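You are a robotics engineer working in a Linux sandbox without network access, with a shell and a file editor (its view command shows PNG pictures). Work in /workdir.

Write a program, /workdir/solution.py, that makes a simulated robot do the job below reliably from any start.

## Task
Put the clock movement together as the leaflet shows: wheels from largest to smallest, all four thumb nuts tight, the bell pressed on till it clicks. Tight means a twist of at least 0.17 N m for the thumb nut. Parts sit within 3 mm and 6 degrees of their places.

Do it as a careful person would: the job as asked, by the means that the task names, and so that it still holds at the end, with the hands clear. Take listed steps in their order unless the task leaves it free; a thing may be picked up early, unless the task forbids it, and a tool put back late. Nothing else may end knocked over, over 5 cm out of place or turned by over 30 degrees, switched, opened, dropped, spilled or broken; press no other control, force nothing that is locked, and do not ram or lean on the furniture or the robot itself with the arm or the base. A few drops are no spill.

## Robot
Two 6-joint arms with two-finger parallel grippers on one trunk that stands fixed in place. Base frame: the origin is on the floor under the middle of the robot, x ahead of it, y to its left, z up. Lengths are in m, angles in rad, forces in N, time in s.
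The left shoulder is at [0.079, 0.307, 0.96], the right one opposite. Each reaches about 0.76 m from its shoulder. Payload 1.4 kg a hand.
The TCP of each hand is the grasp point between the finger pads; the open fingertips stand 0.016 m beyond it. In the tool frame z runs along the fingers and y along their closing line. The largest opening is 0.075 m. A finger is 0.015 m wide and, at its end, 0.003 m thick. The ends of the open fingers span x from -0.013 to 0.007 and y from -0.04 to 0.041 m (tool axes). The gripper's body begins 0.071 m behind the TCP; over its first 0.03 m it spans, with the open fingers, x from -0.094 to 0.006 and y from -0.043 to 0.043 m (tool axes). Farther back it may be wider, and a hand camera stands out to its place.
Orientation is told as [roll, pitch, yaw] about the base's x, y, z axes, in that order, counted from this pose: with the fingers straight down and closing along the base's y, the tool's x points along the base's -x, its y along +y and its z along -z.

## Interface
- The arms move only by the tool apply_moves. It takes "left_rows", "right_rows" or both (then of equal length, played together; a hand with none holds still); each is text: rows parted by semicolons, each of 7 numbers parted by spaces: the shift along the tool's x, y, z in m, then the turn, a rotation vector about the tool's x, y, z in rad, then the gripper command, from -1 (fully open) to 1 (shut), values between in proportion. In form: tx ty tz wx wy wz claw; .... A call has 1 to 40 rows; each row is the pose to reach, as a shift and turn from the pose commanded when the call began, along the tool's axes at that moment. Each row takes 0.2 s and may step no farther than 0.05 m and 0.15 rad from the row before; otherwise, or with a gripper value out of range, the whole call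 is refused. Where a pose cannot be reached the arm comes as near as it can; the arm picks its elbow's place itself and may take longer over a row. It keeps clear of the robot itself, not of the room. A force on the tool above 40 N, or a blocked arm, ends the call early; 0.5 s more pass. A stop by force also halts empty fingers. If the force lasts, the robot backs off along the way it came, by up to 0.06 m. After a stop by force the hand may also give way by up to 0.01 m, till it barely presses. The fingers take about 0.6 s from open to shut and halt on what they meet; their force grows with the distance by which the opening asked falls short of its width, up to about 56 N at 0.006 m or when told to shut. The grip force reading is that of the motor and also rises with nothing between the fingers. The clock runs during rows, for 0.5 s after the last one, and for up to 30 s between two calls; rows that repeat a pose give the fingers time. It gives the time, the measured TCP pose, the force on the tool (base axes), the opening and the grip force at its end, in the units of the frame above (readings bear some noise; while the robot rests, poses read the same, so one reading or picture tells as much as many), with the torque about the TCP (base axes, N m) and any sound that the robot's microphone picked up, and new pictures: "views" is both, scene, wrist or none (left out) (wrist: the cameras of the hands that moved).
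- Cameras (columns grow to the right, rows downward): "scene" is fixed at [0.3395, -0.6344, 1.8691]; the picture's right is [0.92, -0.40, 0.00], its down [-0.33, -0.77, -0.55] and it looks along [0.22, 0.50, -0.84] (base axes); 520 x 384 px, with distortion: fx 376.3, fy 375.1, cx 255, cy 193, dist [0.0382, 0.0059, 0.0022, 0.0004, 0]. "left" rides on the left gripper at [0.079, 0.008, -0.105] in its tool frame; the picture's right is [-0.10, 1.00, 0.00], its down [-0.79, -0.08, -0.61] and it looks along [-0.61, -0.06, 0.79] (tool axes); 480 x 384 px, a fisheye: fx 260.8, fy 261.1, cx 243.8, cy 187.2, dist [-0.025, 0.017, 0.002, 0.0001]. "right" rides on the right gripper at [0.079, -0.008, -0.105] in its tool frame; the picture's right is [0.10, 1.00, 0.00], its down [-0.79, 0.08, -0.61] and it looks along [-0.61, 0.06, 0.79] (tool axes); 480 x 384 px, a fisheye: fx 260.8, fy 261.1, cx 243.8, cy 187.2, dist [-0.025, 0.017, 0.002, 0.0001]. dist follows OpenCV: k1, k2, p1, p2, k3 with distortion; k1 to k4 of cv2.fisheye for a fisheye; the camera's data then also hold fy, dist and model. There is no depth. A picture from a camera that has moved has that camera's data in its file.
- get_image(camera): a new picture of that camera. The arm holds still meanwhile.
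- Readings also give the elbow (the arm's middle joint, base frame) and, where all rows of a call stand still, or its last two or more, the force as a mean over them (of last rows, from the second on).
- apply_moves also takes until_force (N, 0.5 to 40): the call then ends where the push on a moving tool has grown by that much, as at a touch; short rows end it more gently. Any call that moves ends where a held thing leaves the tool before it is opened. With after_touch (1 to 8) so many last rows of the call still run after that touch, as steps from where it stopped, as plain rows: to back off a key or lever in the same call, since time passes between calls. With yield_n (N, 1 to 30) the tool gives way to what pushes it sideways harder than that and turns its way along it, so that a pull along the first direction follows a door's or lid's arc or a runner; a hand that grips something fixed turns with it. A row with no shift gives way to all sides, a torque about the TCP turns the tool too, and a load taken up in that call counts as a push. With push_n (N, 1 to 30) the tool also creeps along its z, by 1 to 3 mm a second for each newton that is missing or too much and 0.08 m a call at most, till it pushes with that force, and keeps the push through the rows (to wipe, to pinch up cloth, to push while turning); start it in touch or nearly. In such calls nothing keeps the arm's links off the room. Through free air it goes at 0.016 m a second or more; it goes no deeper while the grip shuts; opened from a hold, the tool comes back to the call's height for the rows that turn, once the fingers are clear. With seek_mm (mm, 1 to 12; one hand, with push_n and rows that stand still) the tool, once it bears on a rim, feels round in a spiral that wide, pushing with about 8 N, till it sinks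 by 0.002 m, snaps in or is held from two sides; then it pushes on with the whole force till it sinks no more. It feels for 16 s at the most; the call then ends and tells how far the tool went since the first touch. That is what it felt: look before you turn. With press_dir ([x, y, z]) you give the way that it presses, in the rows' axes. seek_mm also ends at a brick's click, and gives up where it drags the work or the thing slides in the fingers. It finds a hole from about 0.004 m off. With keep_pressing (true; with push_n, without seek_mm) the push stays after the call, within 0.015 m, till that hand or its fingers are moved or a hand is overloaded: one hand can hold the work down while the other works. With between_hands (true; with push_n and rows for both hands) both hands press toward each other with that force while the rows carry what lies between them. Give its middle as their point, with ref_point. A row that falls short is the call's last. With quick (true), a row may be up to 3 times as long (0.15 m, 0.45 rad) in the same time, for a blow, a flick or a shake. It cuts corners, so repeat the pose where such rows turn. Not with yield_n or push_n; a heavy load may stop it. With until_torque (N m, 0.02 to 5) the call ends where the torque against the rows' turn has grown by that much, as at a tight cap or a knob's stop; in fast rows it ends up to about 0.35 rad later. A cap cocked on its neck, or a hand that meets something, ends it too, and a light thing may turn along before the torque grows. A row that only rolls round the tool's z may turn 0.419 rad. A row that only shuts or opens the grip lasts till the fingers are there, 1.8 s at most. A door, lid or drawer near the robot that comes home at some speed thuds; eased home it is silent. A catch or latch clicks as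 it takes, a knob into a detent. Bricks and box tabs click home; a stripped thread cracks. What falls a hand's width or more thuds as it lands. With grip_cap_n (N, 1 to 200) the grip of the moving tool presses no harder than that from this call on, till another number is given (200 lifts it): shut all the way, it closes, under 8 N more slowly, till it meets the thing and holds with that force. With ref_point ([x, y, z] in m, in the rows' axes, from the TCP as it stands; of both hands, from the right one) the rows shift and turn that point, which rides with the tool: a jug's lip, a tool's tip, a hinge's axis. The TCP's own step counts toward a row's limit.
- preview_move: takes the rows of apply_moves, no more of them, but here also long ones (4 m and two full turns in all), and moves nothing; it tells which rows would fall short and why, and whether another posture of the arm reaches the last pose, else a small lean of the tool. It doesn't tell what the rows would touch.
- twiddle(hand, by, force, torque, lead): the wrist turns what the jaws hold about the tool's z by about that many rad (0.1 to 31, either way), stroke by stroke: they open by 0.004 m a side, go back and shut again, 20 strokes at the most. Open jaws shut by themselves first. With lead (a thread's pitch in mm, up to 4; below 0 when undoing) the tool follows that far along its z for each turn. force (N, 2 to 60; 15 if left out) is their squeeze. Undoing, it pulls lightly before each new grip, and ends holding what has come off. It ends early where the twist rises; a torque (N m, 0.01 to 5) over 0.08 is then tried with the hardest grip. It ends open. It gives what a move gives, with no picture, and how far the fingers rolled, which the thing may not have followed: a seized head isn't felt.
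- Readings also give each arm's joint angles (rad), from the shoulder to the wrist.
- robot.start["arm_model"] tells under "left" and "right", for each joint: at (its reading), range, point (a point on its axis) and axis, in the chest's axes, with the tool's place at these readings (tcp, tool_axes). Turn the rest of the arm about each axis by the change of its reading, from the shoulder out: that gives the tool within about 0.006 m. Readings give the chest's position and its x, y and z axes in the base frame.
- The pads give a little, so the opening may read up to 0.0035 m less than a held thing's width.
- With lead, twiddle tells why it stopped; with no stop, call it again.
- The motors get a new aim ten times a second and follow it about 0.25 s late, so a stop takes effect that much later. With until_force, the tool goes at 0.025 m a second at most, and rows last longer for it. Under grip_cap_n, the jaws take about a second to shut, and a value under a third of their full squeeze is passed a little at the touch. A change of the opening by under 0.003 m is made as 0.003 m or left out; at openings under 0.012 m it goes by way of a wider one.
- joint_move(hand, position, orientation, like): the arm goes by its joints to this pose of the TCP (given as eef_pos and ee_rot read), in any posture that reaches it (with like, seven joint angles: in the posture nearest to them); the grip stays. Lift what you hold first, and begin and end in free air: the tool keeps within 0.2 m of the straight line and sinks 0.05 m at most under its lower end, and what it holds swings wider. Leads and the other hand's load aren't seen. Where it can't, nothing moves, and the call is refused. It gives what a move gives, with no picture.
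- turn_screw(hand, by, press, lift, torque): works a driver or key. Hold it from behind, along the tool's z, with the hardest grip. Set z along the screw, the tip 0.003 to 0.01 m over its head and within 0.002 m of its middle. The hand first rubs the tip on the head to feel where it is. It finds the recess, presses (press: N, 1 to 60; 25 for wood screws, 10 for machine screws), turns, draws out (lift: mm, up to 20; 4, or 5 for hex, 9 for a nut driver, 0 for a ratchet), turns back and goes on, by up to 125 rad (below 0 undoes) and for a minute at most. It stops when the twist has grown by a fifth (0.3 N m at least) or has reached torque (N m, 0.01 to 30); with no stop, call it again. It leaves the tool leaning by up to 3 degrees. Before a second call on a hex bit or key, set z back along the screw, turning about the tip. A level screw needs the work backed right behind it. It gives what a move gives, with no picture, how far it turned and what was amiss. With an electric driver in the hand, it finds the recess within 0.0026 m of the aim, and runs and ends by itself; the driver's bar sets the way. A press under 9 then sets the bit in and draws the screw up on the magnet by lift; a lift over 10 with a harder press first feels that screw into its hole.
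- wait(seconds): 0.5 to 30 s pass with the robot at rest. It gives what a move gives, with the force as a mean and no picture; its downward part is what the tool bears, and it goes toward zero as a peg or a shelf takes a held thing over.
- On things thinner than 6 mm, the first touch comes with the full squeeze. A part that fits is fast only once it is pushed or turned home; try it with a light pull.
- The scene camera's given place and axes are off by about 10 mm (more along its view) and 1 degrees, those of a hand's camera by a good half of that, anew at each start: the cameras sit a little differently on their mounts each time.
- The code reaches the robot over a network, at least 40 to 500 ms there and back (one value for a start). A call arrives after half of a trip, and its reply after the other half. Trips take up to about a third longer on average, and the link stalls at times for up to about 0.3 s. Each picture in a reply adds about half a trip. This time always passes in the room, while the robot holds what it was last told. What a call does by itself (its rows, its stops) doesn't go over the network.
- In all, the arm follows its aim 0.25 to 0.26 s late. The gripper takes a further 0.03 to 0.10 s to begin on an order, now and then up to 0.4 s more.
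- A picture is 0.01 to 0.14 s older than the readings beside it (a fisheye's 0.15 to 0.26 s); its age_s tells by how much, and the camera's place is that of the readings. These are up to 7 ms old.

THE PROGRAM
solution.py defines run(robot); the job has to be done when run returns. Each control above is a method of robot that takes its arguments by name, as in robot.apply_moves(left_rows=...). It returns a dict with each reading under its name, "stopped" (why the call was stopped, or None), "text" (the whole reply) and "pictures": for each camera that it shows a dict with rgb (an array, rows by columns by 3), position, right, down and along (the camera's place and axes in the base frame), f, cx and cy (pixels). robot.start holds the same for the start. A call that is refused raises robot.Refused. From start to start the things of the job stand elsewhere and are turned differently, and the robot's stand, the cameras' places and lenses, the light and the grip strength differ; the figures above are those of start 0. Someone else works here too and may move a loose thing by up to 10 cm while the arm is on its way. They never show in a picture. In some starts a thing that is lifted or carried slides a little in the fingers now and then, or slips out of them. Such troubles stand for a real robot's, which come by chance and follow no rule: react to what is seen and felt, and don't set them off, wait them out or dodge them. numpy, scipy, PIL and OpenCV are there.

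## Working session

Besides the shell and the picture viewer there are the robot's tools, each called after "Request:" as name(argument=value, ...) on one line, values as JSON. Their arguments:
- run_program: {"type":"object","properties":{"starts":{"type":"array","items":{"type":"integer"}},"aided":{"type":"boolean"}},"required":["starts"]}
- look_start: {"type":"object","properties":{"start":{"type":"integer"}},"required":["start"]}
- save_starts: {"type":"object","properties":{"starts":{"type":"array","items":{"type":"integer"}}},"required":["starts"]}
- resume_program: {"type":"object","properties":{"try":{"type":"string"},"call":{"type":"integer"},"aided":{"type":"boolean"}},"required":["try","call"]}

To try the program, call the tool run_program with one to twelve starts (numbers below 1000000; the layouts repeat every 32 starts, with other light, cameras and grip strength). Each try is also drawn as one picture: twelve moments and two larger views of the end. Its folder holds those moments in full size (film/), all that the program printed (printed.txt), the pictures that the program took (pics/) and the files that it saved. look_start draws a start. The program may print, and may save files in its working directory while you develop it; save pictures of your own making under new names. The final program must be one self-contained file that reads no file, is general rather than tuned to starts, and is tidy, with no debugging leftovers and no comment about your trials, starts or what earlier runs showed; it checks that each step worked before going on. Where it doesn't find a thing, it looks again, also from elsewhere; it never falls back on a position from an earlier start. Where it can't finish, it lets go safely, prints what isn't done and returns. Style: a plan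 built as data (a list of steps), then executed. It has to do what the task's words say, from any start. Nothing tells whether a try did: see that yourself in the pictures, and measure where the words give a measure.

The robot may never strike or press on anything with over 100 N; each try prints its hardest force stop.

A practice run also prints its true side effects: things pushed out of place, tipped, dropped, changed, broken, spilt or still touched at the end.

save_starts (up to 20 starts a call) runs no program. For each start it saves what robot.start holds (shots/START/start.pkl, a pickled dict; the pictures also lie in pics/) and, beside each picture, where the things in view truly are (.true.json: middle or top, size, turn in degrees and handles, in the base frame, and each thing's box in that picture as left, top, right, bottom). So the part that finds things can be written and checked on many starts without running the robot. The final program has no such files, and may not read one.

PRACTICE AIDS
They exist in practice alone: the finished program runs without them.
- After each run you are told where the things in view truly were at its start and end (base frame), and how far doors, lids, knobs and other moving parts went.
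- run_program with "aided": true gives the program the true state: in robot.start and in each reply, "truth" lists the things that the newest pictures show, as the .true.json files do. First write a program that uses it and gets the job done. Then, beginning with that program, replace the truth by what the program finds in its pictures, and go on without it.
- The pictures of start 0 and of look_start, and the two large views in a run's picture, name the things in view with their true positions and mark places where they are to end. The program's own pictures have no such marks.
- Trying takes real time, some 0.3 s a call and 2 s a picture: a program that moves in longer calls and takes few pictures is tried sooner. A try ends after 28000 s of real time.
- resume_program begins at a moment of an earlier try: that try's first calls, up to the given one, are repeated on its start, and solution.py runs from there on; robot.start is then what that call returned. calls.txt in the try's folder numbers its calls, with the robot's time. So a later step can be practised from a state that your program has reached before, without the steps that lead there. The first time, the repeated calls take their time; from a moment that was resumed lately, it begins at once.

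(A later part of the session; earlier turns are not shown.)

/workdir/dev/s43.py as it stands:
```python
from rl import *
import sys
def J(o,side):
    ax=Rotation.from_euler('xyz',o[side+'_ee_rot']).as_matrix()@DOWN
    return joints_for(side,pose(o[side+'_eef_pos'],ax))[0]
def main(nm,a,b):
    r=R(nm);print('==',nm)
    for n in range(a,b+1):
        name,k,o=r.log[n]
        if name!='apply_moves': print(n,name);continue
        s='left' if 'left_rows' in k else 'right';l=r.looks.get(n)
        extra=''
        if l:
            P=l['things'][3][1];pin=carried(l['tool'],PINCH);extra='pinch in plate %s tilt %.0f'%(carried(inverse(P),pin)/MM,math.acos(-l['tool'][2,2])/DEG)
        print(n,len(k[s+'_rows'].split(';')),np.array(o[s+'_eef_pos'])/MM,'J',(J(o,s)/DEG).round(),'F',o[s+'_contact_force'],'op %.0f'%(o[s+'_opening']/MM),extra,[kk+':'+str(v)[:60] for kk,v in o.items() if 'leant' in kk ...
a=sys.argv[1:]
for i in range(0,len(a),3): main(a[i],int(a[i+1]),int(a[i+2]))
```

```bash
cd /workdir/runs; grep -E "stock" 023_start156/log.txt | tail -3 | cut -c1-200; awk '/PICK 663/{p=1} /picked 747/{p=0} p' 023_start156/log.txt | cut -c1-130 | head -24;  awk '/SETDOWN 958/{p=1} p' 023_start156/log.txt | grep -vE "stroke|centre" | cut -c1-190 | head -24; cd ../dev; python s43.py 023_start156 663 683 | cut -c1-150
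```

```text
  stock 311 cc[736 -21] bb[521 260] prr[ 487 -151] bpl[438   6] fpp[ 492 -141] tnn[ 424 -388] tnn[ 426 -289] tnn[ 572 -357] tnn[ 635 -102] bb[ 642 -328]
  stock 322 cc[736 -21] bb[521 260] prr[ 488 -151] bpl[438   6] fpp[ 492 -141] tnn[ 424 -388] tnn[ 426 -289] tnn[ 572 -357] tnn[ 635 -102] bb[ 642 -328]
  stock 739 cc[736 -21] bb[520 261] prr[ 493 -149] bpl? tnn[ 417 -289] tnn[ 418 -392] tnn[ 570 -357] tnn[ 516 -311] bb[ 640 -328]
  PICK 663 thumb nut right t11 take-2 give30 c4.1 [ 516.4 -313.9  760.1]
    look 664 r prr:74 tnn:82 bb:79 tnn:78 play [0.7 0.2 0. ] 
    look 665 r prr:70 tnn:67 bb:49 tnn:23- tnn:34- play [ 0.7 -0.  -0.4] 
    look 666 r prr:69 tnn:36- bb:29- tnn:35- tnn:70- play [ 0.1 -0.  -0.3] 
    look 667 r prr:65 tnn:32- bb:36- tnn:37- tnn:72- play [ 0.  -0.2 -0.1] 
    look 669 r prr:66 tnn:37- bb:32- play [ 0.  -0.  -0.1] 
    look 670 r prr:64 tnn:43- bb:29- play [ 0.1 -0.1 -0.1] 
    look 672 r prr:67 tnn:38- bb:32- play [-0.  -0.2 -0.2] 
    look 673 r prr:68 tnn:39- bb:32- play [-0.   0.1 -0.2] 
    look 675 r prr:66 tnn:31- bb:32- play [-0.3 -0.4 -0.1] 
    look 676 r prr:65 tnn:34- bb:39- play [-0.3 -0.2 -0.1] 
    look 678 r prr:67 tnn:32- bb:36- play [-0.4 -0.4 -0. ] 
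    look 679 r prr:68 tnn:34- bb:37- play [-0.3 -0.3 -0. ] 
    look 681 r prr:68 tnn:33- bb:41- play [-0.3 -0.3 -0.2] 
    look 682 r prr:67 tnn:33- bb:32- play [-0.4 -0.2 -0.1] 
PRINT 683 Trouble with "screw thumb nut 1 tight": the fingers did not get round the thumb nut
  PICK 687 thumb nut right t11 take-2 give30 c4.1 [ 514.3 -313.   760.3]
    look 688 r prr:81 tnn:49 bb:28- tnn:41- play [-0.1  0.3 -0.1] 
    look 689 r prr:70 tnn:51 bb:34- play [ 1.  -0.9  1.1] 
    look 690 r prr:71 tnn:39- bb:30- play [ 0.4 -1.1  1.1] 
    look 691 r prr:69 tnn:41- bb:31- play [ 0.4 -0.8  0.7] 
    look 693 r prr:73 tnn:42 bb:31- play [ 0.6 -0.4  0.9] 
    look 694 r prr:69 tnn:40- bb:32- play [ 0.3 -0.6  0.4] 
    look 695 r prr:69 tnn:41- bb:37- play [ 0.3 -0.4  0.2] 
  SETDOWN 958 [426.3  58.  760. ]
    look 960 r bb:91 tnn:60 play [-2.  -2.4 -0.7] true [58. -2. 76.] tilt 0 yaw 171.0 est [57.3 -2.7 77. ]
PRINT 961 Trouble with "screw thumb nut 2 tight": the right arm does not follow its aim
  SETDOWN 964 [441.2  43.1 760. ]
    look 966 r bb:71 prr:57- tnn:81 play [ 0.4 -0.2  0.2] true [ 40. -12.  57.] tilt 5 yaw 167.0 est [ 38.  -11.8  56.5]
PRINT 967 Trouble with "screw thumb nut 2 tight": the right arm does not follow its aim
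  SETDOWN 970 [441.2  43.2 760. ]
    look 972 r bb:74 prr:69- tnn:65 play [-0.5  0.1 -0.4] true [ 40. -13.  57.] tilt 4 yaw 167.0 est [37.2 -9.  61.1]
PRINT 973 Trouble with "screw thumb nut 2 tight": the right arm does not follow its aim
  SETDOWN 976 [441.2  43.1 760. ]
    look 978 r bb:69 prr:59- tnn:86 play [-0.3  0.8 -0.4] true [ 43. -16.  67.] tilt 3 yaw 166.0 est [ 38.8 -11.5  70. ]
  !! 979 apply_moves stopped in row 8 (right hand): the force on the tool passed its limit at 41 N (the readings are from after the stop); the commanded pose is now the measured one None
PRINT 979 Trouble with "screw thumb nut 2 tight": the right arm was stopped (stopped in row 8 (right hand): the force on the tool passed its limit at 41 N (the readings are from after the st
    look 983 r bb:93 tnn:83 play [ 0.1  1.5 -0. ] true [ 61. -32. 150.] tilt 1 yaw 166.0 est [ 57.4 -30.5 152.1]
    look 984 r bb:82 tnn:88 play [0.8 0.2 0.6] true [ 64. -46.  98.] tilt 0 yaw 165.0 est [ 61.3 -42.7  99. ]
    look 985 r bb:84 tnn:87 play [0.5 0.2 0.3] true [ 66. -41.  99.] tilt 1 yaw 165.0 est [ 64.1 -38.4 100. ]
    look 990 r bb:83 tnn:87 play [0.2 0.3 0. ] true [ 66. -39.  97.] tilt 1 yaw 165.0 est [ 64.5 -36.4  98. ]
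    look 994 r bb:83 tnn:88 play [0.2 0.2 0.1] true [ 67. -42.  96.] tilt 1 yaw 164.0 est [ 64.3 -39.2  97.3]
   aim 994 [ 0.4 -0.1  0. ]
   SINK 999 -0.1 F [-1.1 -1.9  2.5]
    look 1000 r bb:82 tnn:86 play [-0.2 -0.  -0.3] true [ 65. -40.  86.] tilt 2 yaw 164.0 est [ 63.6 -38.   87.7]
    look 1002 r bb:79 tnn:81 play [ 0.1  0.1 -0.1] true [ 62. -41.  91.] tilt 1 yaw 165.0 est [ 60.4 -40.3  92.3]
   aim 1002 [-0.1 -0.2  0. ]
   SINK 1008 -5.3 F [-1.2  0.1  0.6]
== 023_start156
663 7 [ 501.  -319.4  823.9] J [ -2.  29. 108.  13.   1.   0.] F [0.3, 0.2, -1.7] op 34 pinch in plate [-322.9  -45.2   55.1] tilt 32 []
664 10 [ 508.5 -320.   933.7] J [-2. 42. 56. 71.  0.  1.] F [-2.4, 0.2, -1.2] op 45 pinch in plate [-319.6  -49.7  164. ] tilt 12 []
665 15 [ 511.2 -323.8  813.8] J [-3. 48. 74. 48. -0.  0.] F [-1.5, -0.7, -0.8] op 45 pinch in plate [-325.3  -44.9   48.6] tilt 10 []
666 11 [ 513.5 -321.8  787.1] J [-3. 50. 76. 44. -2.  0.] F [-2.4, 0.1, 1.3] op 45 pinch in plate [-326.2  -50.    28.9] tilt 11 []
667 1 [ 513.6 -321.8  787.2] J [-3. 50. 76. 44. -2.  0.] F [-1.5, -0.4, 0.4] op 45 pinch in plate [-326.6  -49.9   29.8] tilt 11 []
668 1 [ 513.7 -321.9  787.2] J [-3. 50. 76. 44. -2.  0.] F [-2.4, -0.2, 0.6] op 45  []
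669 11 [ 516.6 -319.7  777. ] J [-4. 51. 77. 41. -3.  1.] F [0.7, -0.6, 3.6] op 45 pinch in plate [-326.5  -54.1   22.5] tilt 12 []
670 1 [ 516.6 -319.7  777. ] J [-4. 51. 77. 41. -3.  1.] F [-0.1, 0.0, 3.4] op 45 pinch in plate [-327.8  -55.2   25. ] tilt 13 []
671 1 [ 516.6 -319.7  777. ] J [-4. 51. 77. 41. -3.  1.] F [1.0, -0.7, 2.4] op 45  []
672 10 [ 516.7 -319.9  776.8] J [-4. 51. 77. 41. -3.  1.] F [-1.8, 0.5, 5.1] op 45 pinch in plate [-328.8  -56.3   26.7] tilt 13 []
673 1 [ 516.7 -319.9  776.8] J [-4. 51. 77. 41. -3.  1.] F [-0.7, 0.4, 4.9] op 45 pinch in plate [-329.4  -57.5   28.5] tilt 13 []
674 1 [ 516.7 -319.9  776.8] J [-4. 51. 77. 41. -3.  1.] F [-1.7, 0.3, 6.2] op 45  []
675 10 [ 516.2 -319.   776.3] J [-4. 51. 77. 41. -4.  1.] F [-2.5, 0.4, 8.4] op 45 pinch in plate [-329.7  -58.4   29.5] tilt 14 []
676 1 [ 516.2 -319.   776.3] J [-4. 51. 77. 41. -4.  1.] F [-3.2, -0.4, 8.0] op 45 pinch in plate [-330.1  -58.9   30.4] tilt 14 []
677 1 [ 516.2 -319.   776.3] J [-4. 51. 77. 41. -4.  1.] F [-2.9, 0.0, 8.1] op 45  []
678 10 [ 516.2 -318.2  776. ] J [-4. 51. 77. 41. -4.  1.] F [-2.1, 0.5, 10.0] op 45 pinch in plate [-330.   -59.4   30.9] tilt 14 []
679 1 [ 516.2 -318.2  776. ] J [-4. 51. 77. 41. -4.  1.] F [-2.7, -0.1, 11.6] op 45 pinch in plate [-330.3  -59.7   31.6] tilt 14 []
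680 1 [ 516.2 -318.2  776. ] J [-4. 51. 77. 41. -4.  1.] F [-3.1, -0.5, 11.6] op 45  []
681 10 [ 515.9 -318.1  775.7] J [-4. 51. 77. 41. -4.  1.] F [-4.0, -0.1, 12.7] op 45 pinch in plate [-330.5  -59.8   32. ] tilt 14 []
682 1 [ 515.9 -318.1  775.7] J [-4. 51. 77. 41. -4.  1.] F [-4.0, -0.6, 13.5] op 45 pinch in plate [-330.6  -60.    32.3] tilt 14 []
683 1 [ 515.9 -318.1  775.7] J [-4. 51. 78. 41. -4.  1.] F [-2.4, -0.9, 13.1] op 45  []
```

```bash
cd /workdir; ls; wc src/*; ls runs | tail -15; cat dev/build.sh dev/mk.sh
```

```text
__pycache__
dev
pics
runs
shots
solution.py
src
src_019
src_020
src_020b
src_023
start0
tmp
   125    609   4186 src/10_math.py
   315   2604  18070 src/20_shapes.py
   195   1376  11837 src/30_vision.py
   175    701   6983 src/40_belief.py
    92    485   4670 src/45_sight.py
   203   1015   8849 src/50_arm.py
   166   1107   9691 src/55_find.py
   150    867   7512 src/60_bench.py
   108    671   5403 src/65_stance.py
   289   1720  15016 src/70_handle.py
    69    448   3832 src/72_right.py
   148    966   8464 src/75_slide.py
   211   1040   9732 src/78_assemble.py
    59    264   2344 src/80_plan.py
  2305  13873 116589 total
022_start21
022_start27
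022_start9
023_start130
023_start132
023_start133
023_start134
023_start135
023_start137
023_start138
023_start139
023_start140
023_start155
023_start156
023_start157
#!/bin/bash
cd /workdir/src; cat [0-9]*.py > ../dev/core.py
#!/bin/bash
cd /workdir/dev; ./build.sh; cat core.py xdev.py "$@" > ../solution.py; cd ../tmp; python -m py_compile ../solution.py
```

```bash
cd /workdir; cat src/10_math.py src/20_shapes.py src/30_vision.py
```

```text
"""Puts the clock movement together.

The hand cameras fit outline models of the parts to their pictures. One Kalman filter holds the places of the parts
together with the errors of the arms' joint readings, so every move is aimed at what was last seen.
"""
import math
from copy import copy
from dataclasses import dataclass, field
from functools import lru_cache
from itertools import groupby, takewhile

import cv2
import numpy as np
from scipy.spatial.transform import Rotation

MM = 0.001
DEG = math.pi / 180
BENCH = 0.76
UP = np.array([0.0, 0.0, 1.0])


class Trouble(Exception):
    """A step did not work."""


# ---------------------------------------------------------------- poses (4 x 4 matrices)

def spin(vector):
    return cv2.Rodrigues(np.asarray(vector, float))[0]


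def pose(place=(0, 0, 0), axes=None):
    out = np.eye(4)
    out[:3, 3] = place
    if axes is not None:
        out[:3, :3] = axes
    return out


def upright(x, y, z, yaw=0.0):
    return pose((x, y, z), spin(UP * yaw))


def inverse(a):
    return pose(-a[:3, :3].T @ a[:3, 3], a[:3, :3].T)


def nudged(a, step):
    """The pose after a shift and a turn along its own axes."""
    return a @ pose(step[:3], spin(step[3:]))


def step_between(a, b):
    turn = a[:3, :3].T @ b[:3, :3]
    sine = np.array([turn[2, 1] - turn[1, 2], turn[0, 2] - turn[2, 0], turn[1, 0] - turn[0, 1]]) / 2
    small = np.trace(turn) > 2.9999
    return np.r_[a[:3, :3].T @ (b[:3, 3] - a[:3, 3]), sine if small else Rotation.from_matrix(turn).as_rotvec()]


def shifted(a, by):
    return pose(a[:3, 3] + by, a[:3, :3])


def carried(a, points):
    return points @ a[:3, :3].T + a[:3, 3]


def yaw_of(a):
    return math.atan2(a[1, 0], a[0, 0])


def wrapped(angle, period=2 * math.pi):
    return (angle + period / 2) % period - period / 2


def unit(vectors):
    return vectors / (np.linalg.norm(vectors, axis=-1, keepdims=True) + 1e-12)


def spread(flat, height, lean, yaw):
    """Standard deviations of a pose, given in mm and degrees."""
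    return np.array([flat * MM, flat * MM, height * MM, lean * DEG, lean * DEG, yaw * DEG])


# ---------------------------------------------------------------- the arms' kinematics

DOWN = np.diag([-1.0, 1.0, -1.0])
SHOULDER = {'left': np.array([0.06, 0.3, 0.96]), 'right': np.array([0.06, -0.3, 0.96])}
JOINT_AXES = np.array([[0, 0, 1], [0, 1, 0], [0, 1, 0], [0, 1, 0], [1, 0, 0], [0, 0, 1]], float)
LINKS = np.array([[0.02, 0, 0], [0, 0, 0.264], [-0.06, 0, 0.245], [0, 0, 0.074], [0, 0, 0], [0.044, 0, 0.1663]])
JOINT_LOW = np.array([-2.58, -1.536, 0.035, -1.536, -1.536, -2.059])
JOINT_HIGH = np.array([2.58, 2.059, 3.054, 1.536, 1.536, 2.059])


def tool_pose(side, joints):
    place, axes = SHOULDER[side], np.eye(3)
    for angle, axis, link in zip(joints, JOINT_AXES, LINKS):
        axes = axes @ spin(axis * angle)
        place = place + axes @ link
    return pose(place, axes)


def joints_for(side, tool):
    """The joint angles for a tool pose, and the length by which the arm could stretch farther."""
    axes = tool[:3, :3]
    wrist = tool[:3, 3] - axes @ LINKS[5] - SHOULDER[side]
    swing = math.atan2(wrist[1], wrist[0])
    local = spin(-UP * swing) @ axes
    pitch = math.atan2(local[0, 2], local[2, 2]) % (2 * math.pi)
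    out = math.hypot(wrist[0], wrist[1]) - LINKS[0, 0] - LINKS[3, 2] * math.sin(pitch)
    rise = wrist[2] - LINKS[3, 2] * math.cos(pitch)
    upper, fore, span = LINKS[1, 2], math.hypot(LINKS[2, 0], LINKS[2, 2]), math.hypot(out, rise)
    bend = math.acos(min(1, max(-1, (span ** 2 - upper ** 2 - fore ** 2) / (2 * upper * fore))))
    shoulder = math.atan2(out, rise) - math.atan2(fore * math.sin(bend), upper + fore * math.cos(bend))
    elbow = bend + math.atan2(-LINKS[2, 0], LINKS[2, 2])
    joints = [swing, shoulder, elbow, pitch - shoulder - elbow, -math.asin(min(1, max(-1, local[1, 2]))),
              math.atan2(local[1, 0], local[1, 1])]
    return np.array(joints), upper + fore - span


def hand_pose(place, heading, tilt):
    """The tool at a place, its fingers closing level and leaning from straight down toward the heading."""
    return pose(place, spin(UP * heading) @ spin((0, -tilt, 0)) @ DOWN)


# ---------------------------------------------------------------- shapes of the things (mm, from the middle of the foot)

# How the inside of an edge differs from its outside, as weights on the logarithms of red, green and blue.
DARK, SOOT, GREY, BLUE, BRASS, MIRROR, GREEN, COPPER, PALE, ANY = range(10)
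TONES = np.array([[-.5, -.4, -.1], [-.9, 0, .25], [-.8, 0, .9], [0, -1, 1], [.2, .7, -.8], [.35, 1.15, -2],
                  [-1, .7, .1], [.4, -.4, -.6], [-.2, .4, .3]], np.float32)


@dataclass
class Edge:
    points: np.ndarray
    along: np.ndarray
    inward: np.ndarray
    tone: int
    weight: float = 1.0
    bulge: float = 0.0
    facing: int = 0
    drop: float = 0.0
    slack: float = 0.3


@dataclass
class Solid:
    """An upright cylinder (depth None) or box."""
    radius: float
    low: float
    high: float
    at: tuple = (0, 0)
    depth: float = None

    def beside(self, points):
        x, y = points[..., 0] / MM - self.at[0], points[..., 1] / MM - self.at[1]
        return (np.hypot(x, y) - self.radius if self.depth is None else np.maximum(abs(x) - self.radius, abs(y) - self.depth)) * MM

    def distance(self, points):
        """How far the points lie beside it or above it; what is under it can't be reached from above."""
        return np.maximum(self.beside(points), points[..., 2] - self.high * MM)

    def hides(self, eye, points):
        start, way = points / MM - [*self.at, 0], (eye - points) / MM + 1e-9
        ends = [((self.low - start[:, 2]) / way[:, 2], (self.high - start[:, 2]) / way[:, 2])]
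        if self.depth is None:
            a, b = (way[:, :2] ** 2).sum(1), (way[:, :2] * start[:, :2]).sum(1)
            root = np.sqrt(np.maximum(0, b * b - a * ((start[:, :2] ** 2).sum(1) - self.radius ** 2)))
            ends.append(((-b - root) / a, (-b + root) / a))
        else:
            ends += [((-half - start[:, k]) / way[:, k], (half - start[:, k]) / way[:, k])
                     for k, half in enumerate((self.radius, self.depth))]
        enter, leave = np.min(ends, 1).max(0).clip(0), np.max(ends, 1).min(0).clip(None, 1)
        return (leave - enter) * np.linalg.norm(way, axis=1) > 1.0


class Drawers:
    """All that lies behind the plane x = 0, and in front of it: the top board's rim, upright ridges that cover the
    columns of knobs, and the fan beside the chest."""
    PITCH, KNOB_RADIUS, KNOB_LENGTH, RIM, RIM_LEVEL = 178, 16, 27, 17, 230
    FAN_X, FAN_Y, FAN_Z = -165, -490, 130

    def distance(self, points):
        x, y, z = np.moveaxis(points / MM, -1, 0)
        knobs = np.maximum(abs(wrapped(y, self.PITCH)) - self.KNOB_RADIUS, -x - self.KNOB_LENGTH)
        fan = np.max([self.FAN_X - x, y - self.FAN_Y, self.FAN_Z - z], 0)
        return np.min([-x - self.RIM * (z > self.RIM_LEVEL), knobs, fan], 0) * MM

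    def intrusion(self, points):
        """How far the points have to be drawn back to pass along the front."""
        return (points[:, 0] - np.where(points[:, 1] < (self.FAN_Y + 15) * MM, self.FAN_X, -self.KNOB_LENGTH) * MM).max()

    @staticmethod
    def hides(_, points):
        return np.zeros(len(points), bool)


def ring(radius, z, tone, at=(0, 0), weight=1.0, hollow=False, facing=0):
    """A level circle; with facing 1 only the half toward the eye counts, with -1 only the other."""
    count = int(np.clip(radius * 2.4, 8, 40))
    angles = np.arange(count) * 2 * math.pi / count
    out = np.c_[np.cos(angles), np.sin(angles), np.zeros(count)]
    return [Edge(out * radius + [*at, z], np.cross(UP, out) * 2 * math.pi * radius / count, out if hollow else -out, tone, weight,
                 facing=facing)]


def line(a, b, inward, tone, weight=1.0, bulge=0.0, pitch=6):
    a, b = np.array(a, float), np.array(b, float)
    count = max(1, round(np.linalg.norm(b - a) / pitch))
    points = a + (b - a) * ((np.arange(count) + 0.5) / count)[:, None]
    return [Edge(points, np.tile((b - a) / count, (count, 1)), np.tile(inward, (count, 1)), tone, weight, bulge)]


def oblong(half_x, half_y, z, tone, at=(0, 0), hollow=False, drop=0.0, slack=0.3):
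    """A level rectangle; where its side face shows, the outline lies lower by the drop."""
    corners = np.array([[1, 1, 0], [-1, 1, 0], [-1, -1, 0], [1, -1, 0]]) * [half_x, half_y, 0] + [*at, z]
    sides = []
    for a, b in zip(corners, np.roll(corners, -1, 0)):
        way = unit(b - a)
        sides += line(a + 2 * way, b - 2 * way, np.cross(UP, way) * (-1 if hollow else 1), tone)
    return [Edge(*(np.vstack([getattr(side, name) for side in sides]) for name in ('points', 'along', 'inward')), tone, drop=drop, slack=slack)]


def rod(radius, low, high, tone, at=(0, 0), weight=1.0):
    """The two outlines of an upright cylinder; where they lie depends on the view."""
    left, right = (line((*at, low), (*at, high), np.array([side, 0, 0]), tone, pitch=4.5)[0] for side in (1, -1))
    return [Edge(*(np.vstack([getattr(left, name), getattr(right, name)]) for name in ('points', 'along', 'inward')),
                 tone, weight, radius)]


def ball(radius, z, tone, at=(0, 0), weight=1.0):
    """The outline of a ball: a circle that faces the eye."""
    edge = ring(radius, z, tone)[0]
    return [Edge(np.tile([*at, z], (len(edge.points), 1)), edge.along, edge.inward, tone, weight, -radius)]


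class Shape:
    """A fit counts if the share of the edges is in view, within the range, and if it reaches the score it needs."""

    def __init__(self, edges, solids, round_=True, needs=0.47, share=0.25, range_=None):
        self.edges, self.solids, self.round, self.needs, self.share = edges, solids, round_, needs, share
        self.small, self.range = round_, range_ or (0.36 if round_ else 0.45)
        self.points, self.along = (np.vstack([getattr(edge, name) for edge in edges]) * MM for name in ('points', 'along'))
        self.inward = np.vstack([edge.inward for edge in edges]).astype(float)
        self.group = np.concatenate([[k] * len(edge.points) for k, edge in enumerate(edges)])
        self.tone, self.weight, self.bulge, self.facing, self.drop = (
            np.array([getattr(edge, name) for edge in edges])[self.group] for name in ('tone', 'weight', 'bulge', 'facing', 'drop'))

    def seen_from(self, eye):
        """Points on the edges, the ways along and inward from them, and which of them are hidden by the thing itself."""
        along, inward = self.along.copy(), self.inward.copy()
        view = unit(eye - self.points)
        side = unit(np.cross(UP, view))
        over = np.cross(view, side)
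        curved, balls = self.bulge != 0, self.bulge < 0
        inward[curved] = (side * inward[:, :1] + over * inward[:, 1:2])[curved]
        along[balls] = (side * along[:, :1] + over * along[:, 1:2])[balls]
        away = (inward * view).sum(1)
        points = self.points - (inward * abs(self.bulge)[:, None] + UP * (self.drop * (away < 0))[:, None]) * MM
        return points, along, inward, self.hides(eye, points) | (self.facing * away > 0)

    def hides(self, eye, points):
        return np.any([solid.hides(eye, points) for solid in self.solids] + [np.zeros(len(points), bool)], 0)

    def distance(self, points):
        return np.min([solid.distance(points) for solid in self.solids], 0)

    def score(self, normals, agrees, weight):
        return (agrees @ weight) / (weight.sum() + 2)


@dataclass
class Turned:
    """A round part as it shows from any side: drums (radius, low, high), by the first of which it is taken when it lies,
    and the tilts (degrees) at which it can come to rest."""
    drums: list
    rests: tuple
    bore: float = 2.0
    outline: list = None

    @property
    def shape(self):
        edges = self.outline or [edge for radius, low, high in self.drums
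                                 for edge in rod(radius, low, high, ANY) + ring(radius - 0.3, low, ANY) + ring(radius - 0.3, high, ANY)]
        ends = min(drum[1] for drum in self.drums), max(drum[2] for drum in self.drums)
        bores = [edge for z in ends if self.bore for edge in ring(self.bore, z, DARK, weight=2)]
        return Shape(edges + bores, [Solid(radius - 0.9, low + 0.2, high - 0.2) for radius, low, high in self.drums])


class Fallen(Shape):
    """A round part tilted toward x. Its frame lies on the ground, under the spot at which it is taken."""

    def __init__(self, turned, tilt):
        self.standing, self.tilt = turned.shape, tilt
        super().__init__(self.standing.edges, [], False, 0.4, 0.16, 0.4)
        middle, self.width = np.mean(turned.drums[0][1:]), 2 * turned.drums[0][0] * MM
        self.spot = max((middle - z) * math.cos(tilt) + radius * abs(math.sin(tilt))
                        for radius, *ends in turned.drums for z in ends) * MM
        self.lie = pose(UP * self.spot, spin((0, tilt, 0))) @ pose(-UP * middle * MM)
        self.small, self.points = True, carried(self.lie, self.points)
        self.solids = [Solid(np.hypot(*self.points[:, :2].T).max() / MM, 0, self.points[:, 2].max() / MM)]

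    def seen_from(self, eye):
        points, along, inward, hidden = self.standing.seen_from(carried(inverse(self.lie), eye))
        return carried(self.lie, points), along @ self.lie[:3, :3].T, inward @ self.lie[:3, :3].T, hidden

    def hides(self, eye, points):
        return self.standing.hides(carried(inverse(self.lie), eye), carried(inverse(self.lie), points))

    def score(self, normals, agrees, weight):
        """Counts the edges of the direction that agrees least, since any straight line fits a disc seen from its rim."""
        found, wanted = ((normals.T * part) @ normals for part in (agrees * weight, weight))
        return np.linalg.eigvals(np.linalg.solve(wanted + np.eye(2), found)).real.min()


PLATE_TOP, PIN_TOP, STUD_TOP = 31, 65, 87
WHEEL_HEIGHT, HUB_RADIUS, PILLAR_HEIGHT, NUT_HEIGHT, NUT_RADIUS = 40, 7.1, 42, 14, 12.6
FRONT_SHEET, POST_TOP, POST_RADIUS, POST_PIN_TOP, BELL_HEIGHT = 3, 23, 6.5, 33, 28
FRONT_SEAT, FRONT_TOP, THREAD_START, BELL_SEAT = 73, 76, 82, 85
BAIZE, REST_HEIGHT = 8, 10
STUDS = [(60, 39.4), (-60, 39.4), (-60, -39.4), (60, -39.4)]
PINS = [(-35.9, -2), (-4.35, 10.6), (18.25, -9.7), (39.05, 6.5)]
WHEEL_PEGS = [(-28.1, 30.4), (-105.2, 30.4), (44.8, 30.4), (107.9, 30.4)]
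PILLAR_PEGS = [(-85.1, -37.6), (-29.1, -37.6), (26.9, -37.6), (82.9, -37.6)]


def wheel(radius, z, tone, edges=(), solids=()):
    top = ring(HUB_RADIUS, WHEEL_HEIGHT, GREY) + ring(1.6, WHEEL_HEIGHT, DARK, weight=3)
    return Shape(top + ring(radius, z, tone) + list(edges),
                 [Solid(HUB_RADIUS - 1.2, 0, WHEEL_HEIGHT - 0.2), Solid(radius - 1, z - 3, z - 0.3), *solids])


def label(y, z):
    """A drawer's label, on the plane x = 0."""
    edge, stand = oblong(10, 15, 0, PALE)[0], np.array([[0, 0, 1], [0, 1, 0], [1, 0, 0]])
    return Edge(edge.points @ stand + [0, y, z], edge.along @ stand, edge.inward @ stand, PALE)
< truncated lines 338-390 >
... WHEEL_HEIGHT)], (74, 116)),
          PILLAR: Turned([(6.1, 6, 36), (7.8, 0, 3), (7.8, 39, PILLAR_HEIGHT)], (90,), 3.2,
                         ring(7.5, 0.3, ANY) + ring(7.5, 41.7, ANY) + rod(7.7, 0, 3, BLUE) + rod(5.8, 5, 17, BLUE)
                         + rod(6.6, 18, 24, BLUE) + rod(5.8, 25, 37, BLUE) + rod(7.7, 39, PILLAR_HEIGHT, BLUE)),
          NUT: Turned([(12.3, 4.5, NUT_HEIGHT), (6.5, 0, 4.5)], (90, 180), 2.6),
          BELL: Turned([(21.6, 0.3, 6), (7, 15, 27)], (125, 180), 0)}


def bar(half_x, half_y, high, at, low=0):
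    corners = np.array([[1, 1], [-1, 1], [-1, -1], [1, -1]]) * [half_x + 3, half_y + 3] + at
    rim = np.vstack([np.linspace(a, b, 8) for a, b in zip(corners, np.roll(corners, 1, 0))])
    return np.array([(*point, z) for point in rim for z in (low, high)]) * MM


# Bars and pins, whose edges are easily taken for those of a fallen part.
BARS = {REST: [bar(5, 56, REST_HEIGHT, (x, 0)) for x in (-35, 35)] + [bar(30, 6, REST_HEIGHT, (0, 0))],
        BACK_PLATE: [bar(0, 0, high, at, PLATE_TOP) for high, group in ((STUD_TOP, STUDS), (PIN_TOP, PINS)) for at in group],
        TRAY: [bar(130, 3, BAIZE, (0, y)) for y in (-58.5, 58.5)] + [bar(3, 62, BAIZE, (x, 0)) for x in (-127, 127)]}

# A finger's outline in the tool frame, y counted from its pad: the back edge, the end, then the outer edge.
FINGER = np.array([[-62.5, 3, -50], [-9.1, -0.2, 12.4], [5.3, 0.15, 16], [5.4, 2.85, 16], [6.2, 7.5, -12.1], [6.3, 23.4, -50]])
FINGER_PARTS = [np.vstack([FINGER[1:5], [[-30, 1, -12], [6.2, 0, -12]]]),
                np.vstack([FINGER[[0, 4, 5]], [[-30, 1, -12], [6.2, 0, -12], [6.3, 2, -62], [6.3, 24, -62]]])]


@lru_cache
def hand_points(opening):
    """Points on the fingers, on the gripper's body and round the camera, in the tool frame."""
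    finger = []
    for z in (16, 12, 8, 4, 0, -5, -10, -16, -23, -31, -40, -50, -60):
        rear, thick = np.interp(z, (-60, 12.4, 16), (-71, -9.1, 3)), np.interp(z, (-60, -50, -12, 16), (24, 23.4, 7.5, 2.9))
        for part in np.linspace(0, 1, 3 + int((6 - rear) / 5)):
            finger += [(6 + (rear - 6) * part, y, z) for y in (0, thick + (3 - thick) * part)]
    finger = np.array(finger) + [0, opening / MM / 2, 0]
    body = [(x, y, z) for z, count in ((-71, 11), (-115, 5)) for x in np.linspace(-94, 6, count) for y in np.linspace(-43, 43, count)]
    camera = [(x, y, z) for y in np.linspace(-30, 30, 8)
              for x, z in [(x, -89) for x in np.linspace(57, 101, 6)] + [(101, z) for z in (-101, -114, -127)]]
    return np.vstack([finger, finger * [1, -1, 1], body, camera]) * MM


def fingers(opening):
    edges = []
    for side in (1, -1):
        corners = (FINGER + [0, opening / MM / 2, 0]) * [1, side, 1]
        parts = [(0.25, 0.95, (1, side, -1)), (0.1, 0.9, (0, side, -1)), (0.1, 0.9, (-1, 0, -1)),
                 (0.05, 0.95, (0, -side, 0)), (0.05, 0.75, (0, -side, 0))]
        for a, b, (first, last, inward) in zip(corners, corners[1:], parts):
            edges += line(a + (b - a) * first, a + (b - a) * last, unit(np.array(inward, float)), SOOT, pitch=4)
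    return Shape(edges, [], False)


# ---------------------------------------------------------------- fitting shapes to pictures

@dataclass
class Fit:
    """Where a shape lies in a camera's frame, and what its edges alone tell about a further step from there."""
    pose: np.ndarray
    information: np.ndarray
    pull: np.ndarray
    score: float
    shown: float
    detail: dict = field(default_factory=dict)
    good: bool = False


class Picture:
    EDGE = 0.03

    def __init__(self, data):
        self.focal, self.centre = np.array([data['f'], data['fy']]), np.array([data['cx'], data['cy']])
        self.bend = np.array(data['dist'])
        self.rgb = np.asarray(data['rgb'], np.float32)
        self.size = np.array(self.rgb.shape[1::-1])
        soft = cv2.GaussianBlur(self.rgb, (0, 0), 0.6) + 0.2 * np.median(self.rgb[10:160].mean(2)) + 3
        self.colours = np.log(soft).astype(np.float32)
        self.blind = np.zeros(self.rgb.shape[:2], np.uint8)
        self.slopes = {}

    def pixels(self, points):
        radius = np.hypot(points[..., 0], points[..., 1]) + 1e-12
        angle = np.arctan2(radius, points[..., 2])
        scale = angle * np.polyval([*self.bend[::-1], 1], angle * angle) / radius
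        return points[..., :2] * scale[..., None] * self.focal + self.centre

    def cover(self, points):
        """Marks the hull of these points as hidden."""
        hull = cv2.convexHull(self.pixels(points).clip(-2000, 2000).round().astype(np.int32))
        cv2.fillConvexPoly(self.blind, hull, 1)
        cv2.polylines(self.blind, [hull], True, 1, 4)

    def shows(self, pixels):
        inside = ((pixels > 3) & (pixels < self.size - 4)).all(-1)
        at = (pixels * inside[..., None]).round().astype(int)
        return inside & (self.blind[at[..., 1], at[..., 0]] == 0)

    def slope(self, blur):
        """The gradient of the colours, by rows, columns, direction and colour."""
        if blur not in self.slopes:
            soft = cv2.GaussianBlur(self.colours, (0, 0), blur)
            self.slopes[blur] = np.stack([cv2.Sobel(soft, cv2.CV_32F, *order) for order in ((1, 0), (0, 1))], 2) * (blur + 1) / 16
        return self.slopes[blur]

    @staticmethod
    def toned(rise, tones):
        signed = (rise * TONES[np.minimum(tones, ANY - 1)]).sum(-1)
        return np.where(tones == ANY, np.linalg.norm(rise, axis=-1) * 0.5, signed)

    def trace(self, shape, at, screens):
        """The shape's edges in the picture: where they are, how they run and how a step of the shape moves them."""
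        eye = inverse(at)[:3, 3]
        points, along, inward, hidden = shape.seen_from(eye)
        seen = carried(at, points)
        for other, place in screens:
            local = inverse(place)
            hidden |= other.hides(local[:3, 3], carried(local, seen))
        pixels = self.pixels(seen)
        moves = np.stack([(self.pixels(seen + 1e-5 * axis) - pixels) / 1e-5 for axis in at[:3, :3].T], -1)
        along = np.einsum('nij,nj->ni', moves, along)
        normal = unit(along[:, ::-1] * [1, -1])
        normal *= np.sign(np.einsum('ni,nij,nj->n', normal, moves, inward))[:, None]
        moves = np.concatenate([moves, np.cross(points[:, None], moves)], -1)
        weight = shape.weight * (~hidden & self.shows(pixels)) * np.minimum(1, np.linalg.norm(along, axis=1) / 2 + 0.3)
        return pixels, along, normal, moves, weight

    def edges_near(self, pixels, along, normal, tones, reach):
        """For each point the way along its normal to the best edge of its tone, and that edge's strength."""
        ways = np.arange(-reach - 1.5, reach + 1.6, 0.5)
        grid = (pixels[:, None, None] + np.linspace(-0.4, 0.4, 5)[:, None, None] * along[:, None, None]
                + ways[:, None] * normal[:, None, None]).reshape(-1, len(ways), 2).astype(np.float32)
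        values = cv2.remap(self.colours, grid, None, cv2.INTER_CUBIC, borderMode=cv2.BORDER_REPLICATE)
        values = values.reshape(len(pixels), 5, len(ways), -1).mean(1)
        rise, ways = self.toned(values[:, 4:] - values[:, :-4], tones[:, None]) / 2, ways[2:-2]
        before, here, after = rise[:, :-2], rise[:, 1:-1], rise[:, 2:]
        worth = np.where((here >= before) & (here > after), here, 0).clip(0) * np.exp(-(ways[1:-1] / reach) ** 2)
        best = (np.arange(len(pixels)), worth.argmax(1))
        fine = (before[best] - after[best]) / np.minimum(before[best] - 2 * here[best] + after[best], -1e-6) / 4
        return ways[1:-1][best[1]] + fine.clip(-0.25, 0.25), np.where(worth[best] > 0, here[best], 0)

    def guesses(self, shape, at, covariance, screens):
        """The steps, among many that the covariance allows, after which the shape lies best on edges."""
        pixels, _, normal, moves, weight = self.trace(shape, at, screens)
        use = np.flatnonzero(weight > 0)
        if len(use) < 6:
            return [np.zeros(6)]
        use = use[::max(1, len(use) // 70)]
        root = np.linalg.cholesky(covariance)
        across = np.einsum('ni,nij->nj', normal[use], moves[use]) @ root
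        _, sizes, axes = np.linalg.svd(across / math.sqrt(len(use)), full_matrices=False)
        if sizes[0] < 0.7:
            return [np.zeros(6)]
        blur = 1.0 if sizes[0] < 4 or shape.small else 2.0
        while True:
            ticks = [np.arange(-count, count + 1) * blur / size for size in sizes[:4] for count in [int(3 * size / blur)]]
            if np.prod([len(tick) for tick in ticks]) < 30000:
                break
            blur += 0.5
        tries = np.stack(np.meshgrid(*ticks), -1).reshape(-1, 4)
        tries = tries[(tries ** 2).sum(1) < 11]
        steps = tries @ axes[:4] @ root.T
        where = (pixels[use] + np.einsum('nij,kj->kni', moves[use], steps)).round().astype(int).clip(0, self.size - 1)
        rise = np.einsum('knic,ni->knc', self.slope(blur)[where[..., 1], where[..., 0]], normal[use].astype(np.float32))
        strength = self.toned(rise, shape.tone[use]).clip(0) * (self.blind[where[..., 1], where[..., 0]] == 0)
        scores = (strength / (strength + 1.5 * self.EDGE)) @ weight[use] / weight[use].sum() - 0.004 * (tries ** 2).sum(1)
        found = []
        while len(found) < 4 and scores.max() > (0.75 * found[0][0] if found else -1):
            best = scores.argmax()
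            found.append((scores[best], steps[best]))
            scores[np.linalg.norm((tries - tries[best]) * sizes[:4], axis=1) < 2.5 * blur] = -2
        return [step for _, step in found]

    def refine(self, shape, expected, covariance, step, screens, reaches):
        groups = np.eye(len(shape.edges))[shape.group]
        belief = np.diag(np.r_[np.zeros(6), [edge.slack ** -2 for edge in shape.edges]])
        prior = np.linalg.inv(covariance)
        for reach in reaches:
            at = nudged(expected, step)
            pixels, along, normal, moves, weight = self.trace(shape, at, screens)
            way, strength = self.edges_near(pixels, along, normal, shape.tone, reach)
            sure = strength ** 2 / (strength ** 2 + self.EDGE ** 2)
            rows = np.hstack([np.einsum('ni,nij->nj', normal, moves), groups])
            miss = way
            for _ in range(3):
                trust = 2.5 * weight * sure / (1 + (miss / (reach / 3)) ** 2)
                information, pull = rows.T @ (rows * trust[:, None]) + belief, rows.T @ (trust * way)
                whole = information.copy()
                whole[:6, :6] += prior
                change = np.linalg.solve(whole, pull - np.r_[prior @ step, np.zeros(len(shape.edges))])
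                miss = way - rows @ change
            step = step + change[:6]
        coupling = information[:6, 6:] @ np.linalg.inv(information[6:, 6:])
        agrees = sure * np.exp(-(miss / 1.0) ** 2)
        return Fit(at, information[:6, :6] - coupling @ information[6:, :6], pull[:6] - coupling @ pull[6:],
                   shape.score(normal, agrees, weight), weight.sum() / shape.weight.sum(),
                   dict(pixels=pixels, normal=normal, moves=moves, weight=weight, way=way, trust=trust, agrees=agrees,
                        surprise=step @ prior @ step))

    def fit(self, shape, expected, covariance, screens=()):
        covariance = covariance + np.eye(6) * 1e-10
        reaches = (3, 2, 2) if shape.small else (6, 4, 3, 2, 2)
        fits = [self.refine(shape, expected, covariance, step, screens, reaches)
                for step in self.guesses(shape, expected, covariance, screens)]
        return max(fits, key=lambda fit: fit.score - 0.004 * fit.detail['surprise'])

    def level_edges(self, camera, grid, tone):
        """On a level grid of points: the way in which the tone rises, of length near 1 at an edge, and what is in view."""
        pixels = self.pixels(carried(inverse(camera), grid)).astype(np.float32)
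        shown = self.shows(pixels).astype(np.float32)
        level = cv2.GaussianBlur(cv2.remap(self.colours, pixels, None, cv2.INTER_LINEAR) @ TONES[tone], (0, 0), 0.8)
        rise = np.dstack(np.gradient(level))
        return np.dstack([rise / (np.linalg.norm(rise, axis=2, keepdims=True) + self.EDGE), np.ones_like(shown)]) * shown[..., None]

    def knots(self, camera, grid):
        """On a grid of points: how strongly edges of all directions crowd round each, and which of them are in view."""
        pixels = self.pixels(carried(inverse(camera), grid)).astype(np.float32)
        shown = self.shows(pixels) & (np.linalg.norm(grid - camera[:3, 3], axis=2) < 0.4)
        level = cv2.remap(cv2.GaussianBlur(self.colours, (0, 0), 0.8), pixels, None, cv2.INTER_LINEAR)
        rows, columns = np.gradient(level, axis=(0, 1))
        weight = cv2.erode(shown.astype(np.float32), None) / ((rows ** 2 + columns ** 2).sum(2) + (5 * self.EDGE) ** 2)
        a, b, c = (cv2.GaussianBlur(product.sum(2) * weight, (0, 0), 3.5) for product in (rows ** 2, rows * columns, columns ** 2))
        return (a + c - np.hypot(a - c, 2 * b)) * shown, shown

    def scan(self, camera, shape, middle, reach, count):
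        """Upright poses round a middle at which the shape's level edges lie best on edges, each with its score."""
        pitch = (1.5 if shape.round else 3.5) * MM
        use = np.flatnonzero((shape.bulge == 0) & (shape.tone != ANY) & (shape.facing == 0))
        border, size = int(np.linalg.norm(shape.points[use, :2], axis=1).max() / pitch) + 2, int(reach / pitch)
        ticks = np.arange(-size - border, size + border + 1) * pitch
        grid = np.dstack([*np.meshgrid(ticks, ticks, indexing='ij'), np.zeros((len(ticks),) * 2)]) + middle
        kinds = list(zip(shape.points[use, 2], shape.tone[use]))
        edges = {(z, tone): self.level_edges(camera, grid + UP * z, tone).astype(np.float32) for z, tone in set(kinds)}
        yaws, scores = [0.0] if shape.round else np.arange(0, math.pi, 3 * pitch / (border * pitch) / 2), []
        for yaw in yaws:
            cells, inward = (shape.points[use] @ spin(UP * yaw).T / pitch).round().astype(int) + border, shape.inward[use] @ spin(UP * yaw).T
            total = np.zeros((2 * size + 1, 2 * size + 1, 2), np.float32)
            for kind, (row, column, _), way, weight in zip(kinds, cells, inward, shape.weight[use]):
                total += cv2.transform(edges[kind][row:row + len(total), column:column + len(total)],
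                                       weight * np.array([[way[0], way[1], 0], [0, 0, 1]]))
            scores.append(total[..., 0] / np.maximum(total[..., 1], 0.75 * shape.weight[use].sum()))
        best, turn, found = np.max(scores, 0), np.argmax(scores, 0), []
        for _ in range(count):
            row, column = np.unravel_index(best.argmax(), best.shape)
            found.append((best[row, column], upright(*grid[row + border, column + border], yaws[turn[row, column]])))
            cv2.circle(best, (int(column), int(row)), 6, -1, -1)
        return found
```

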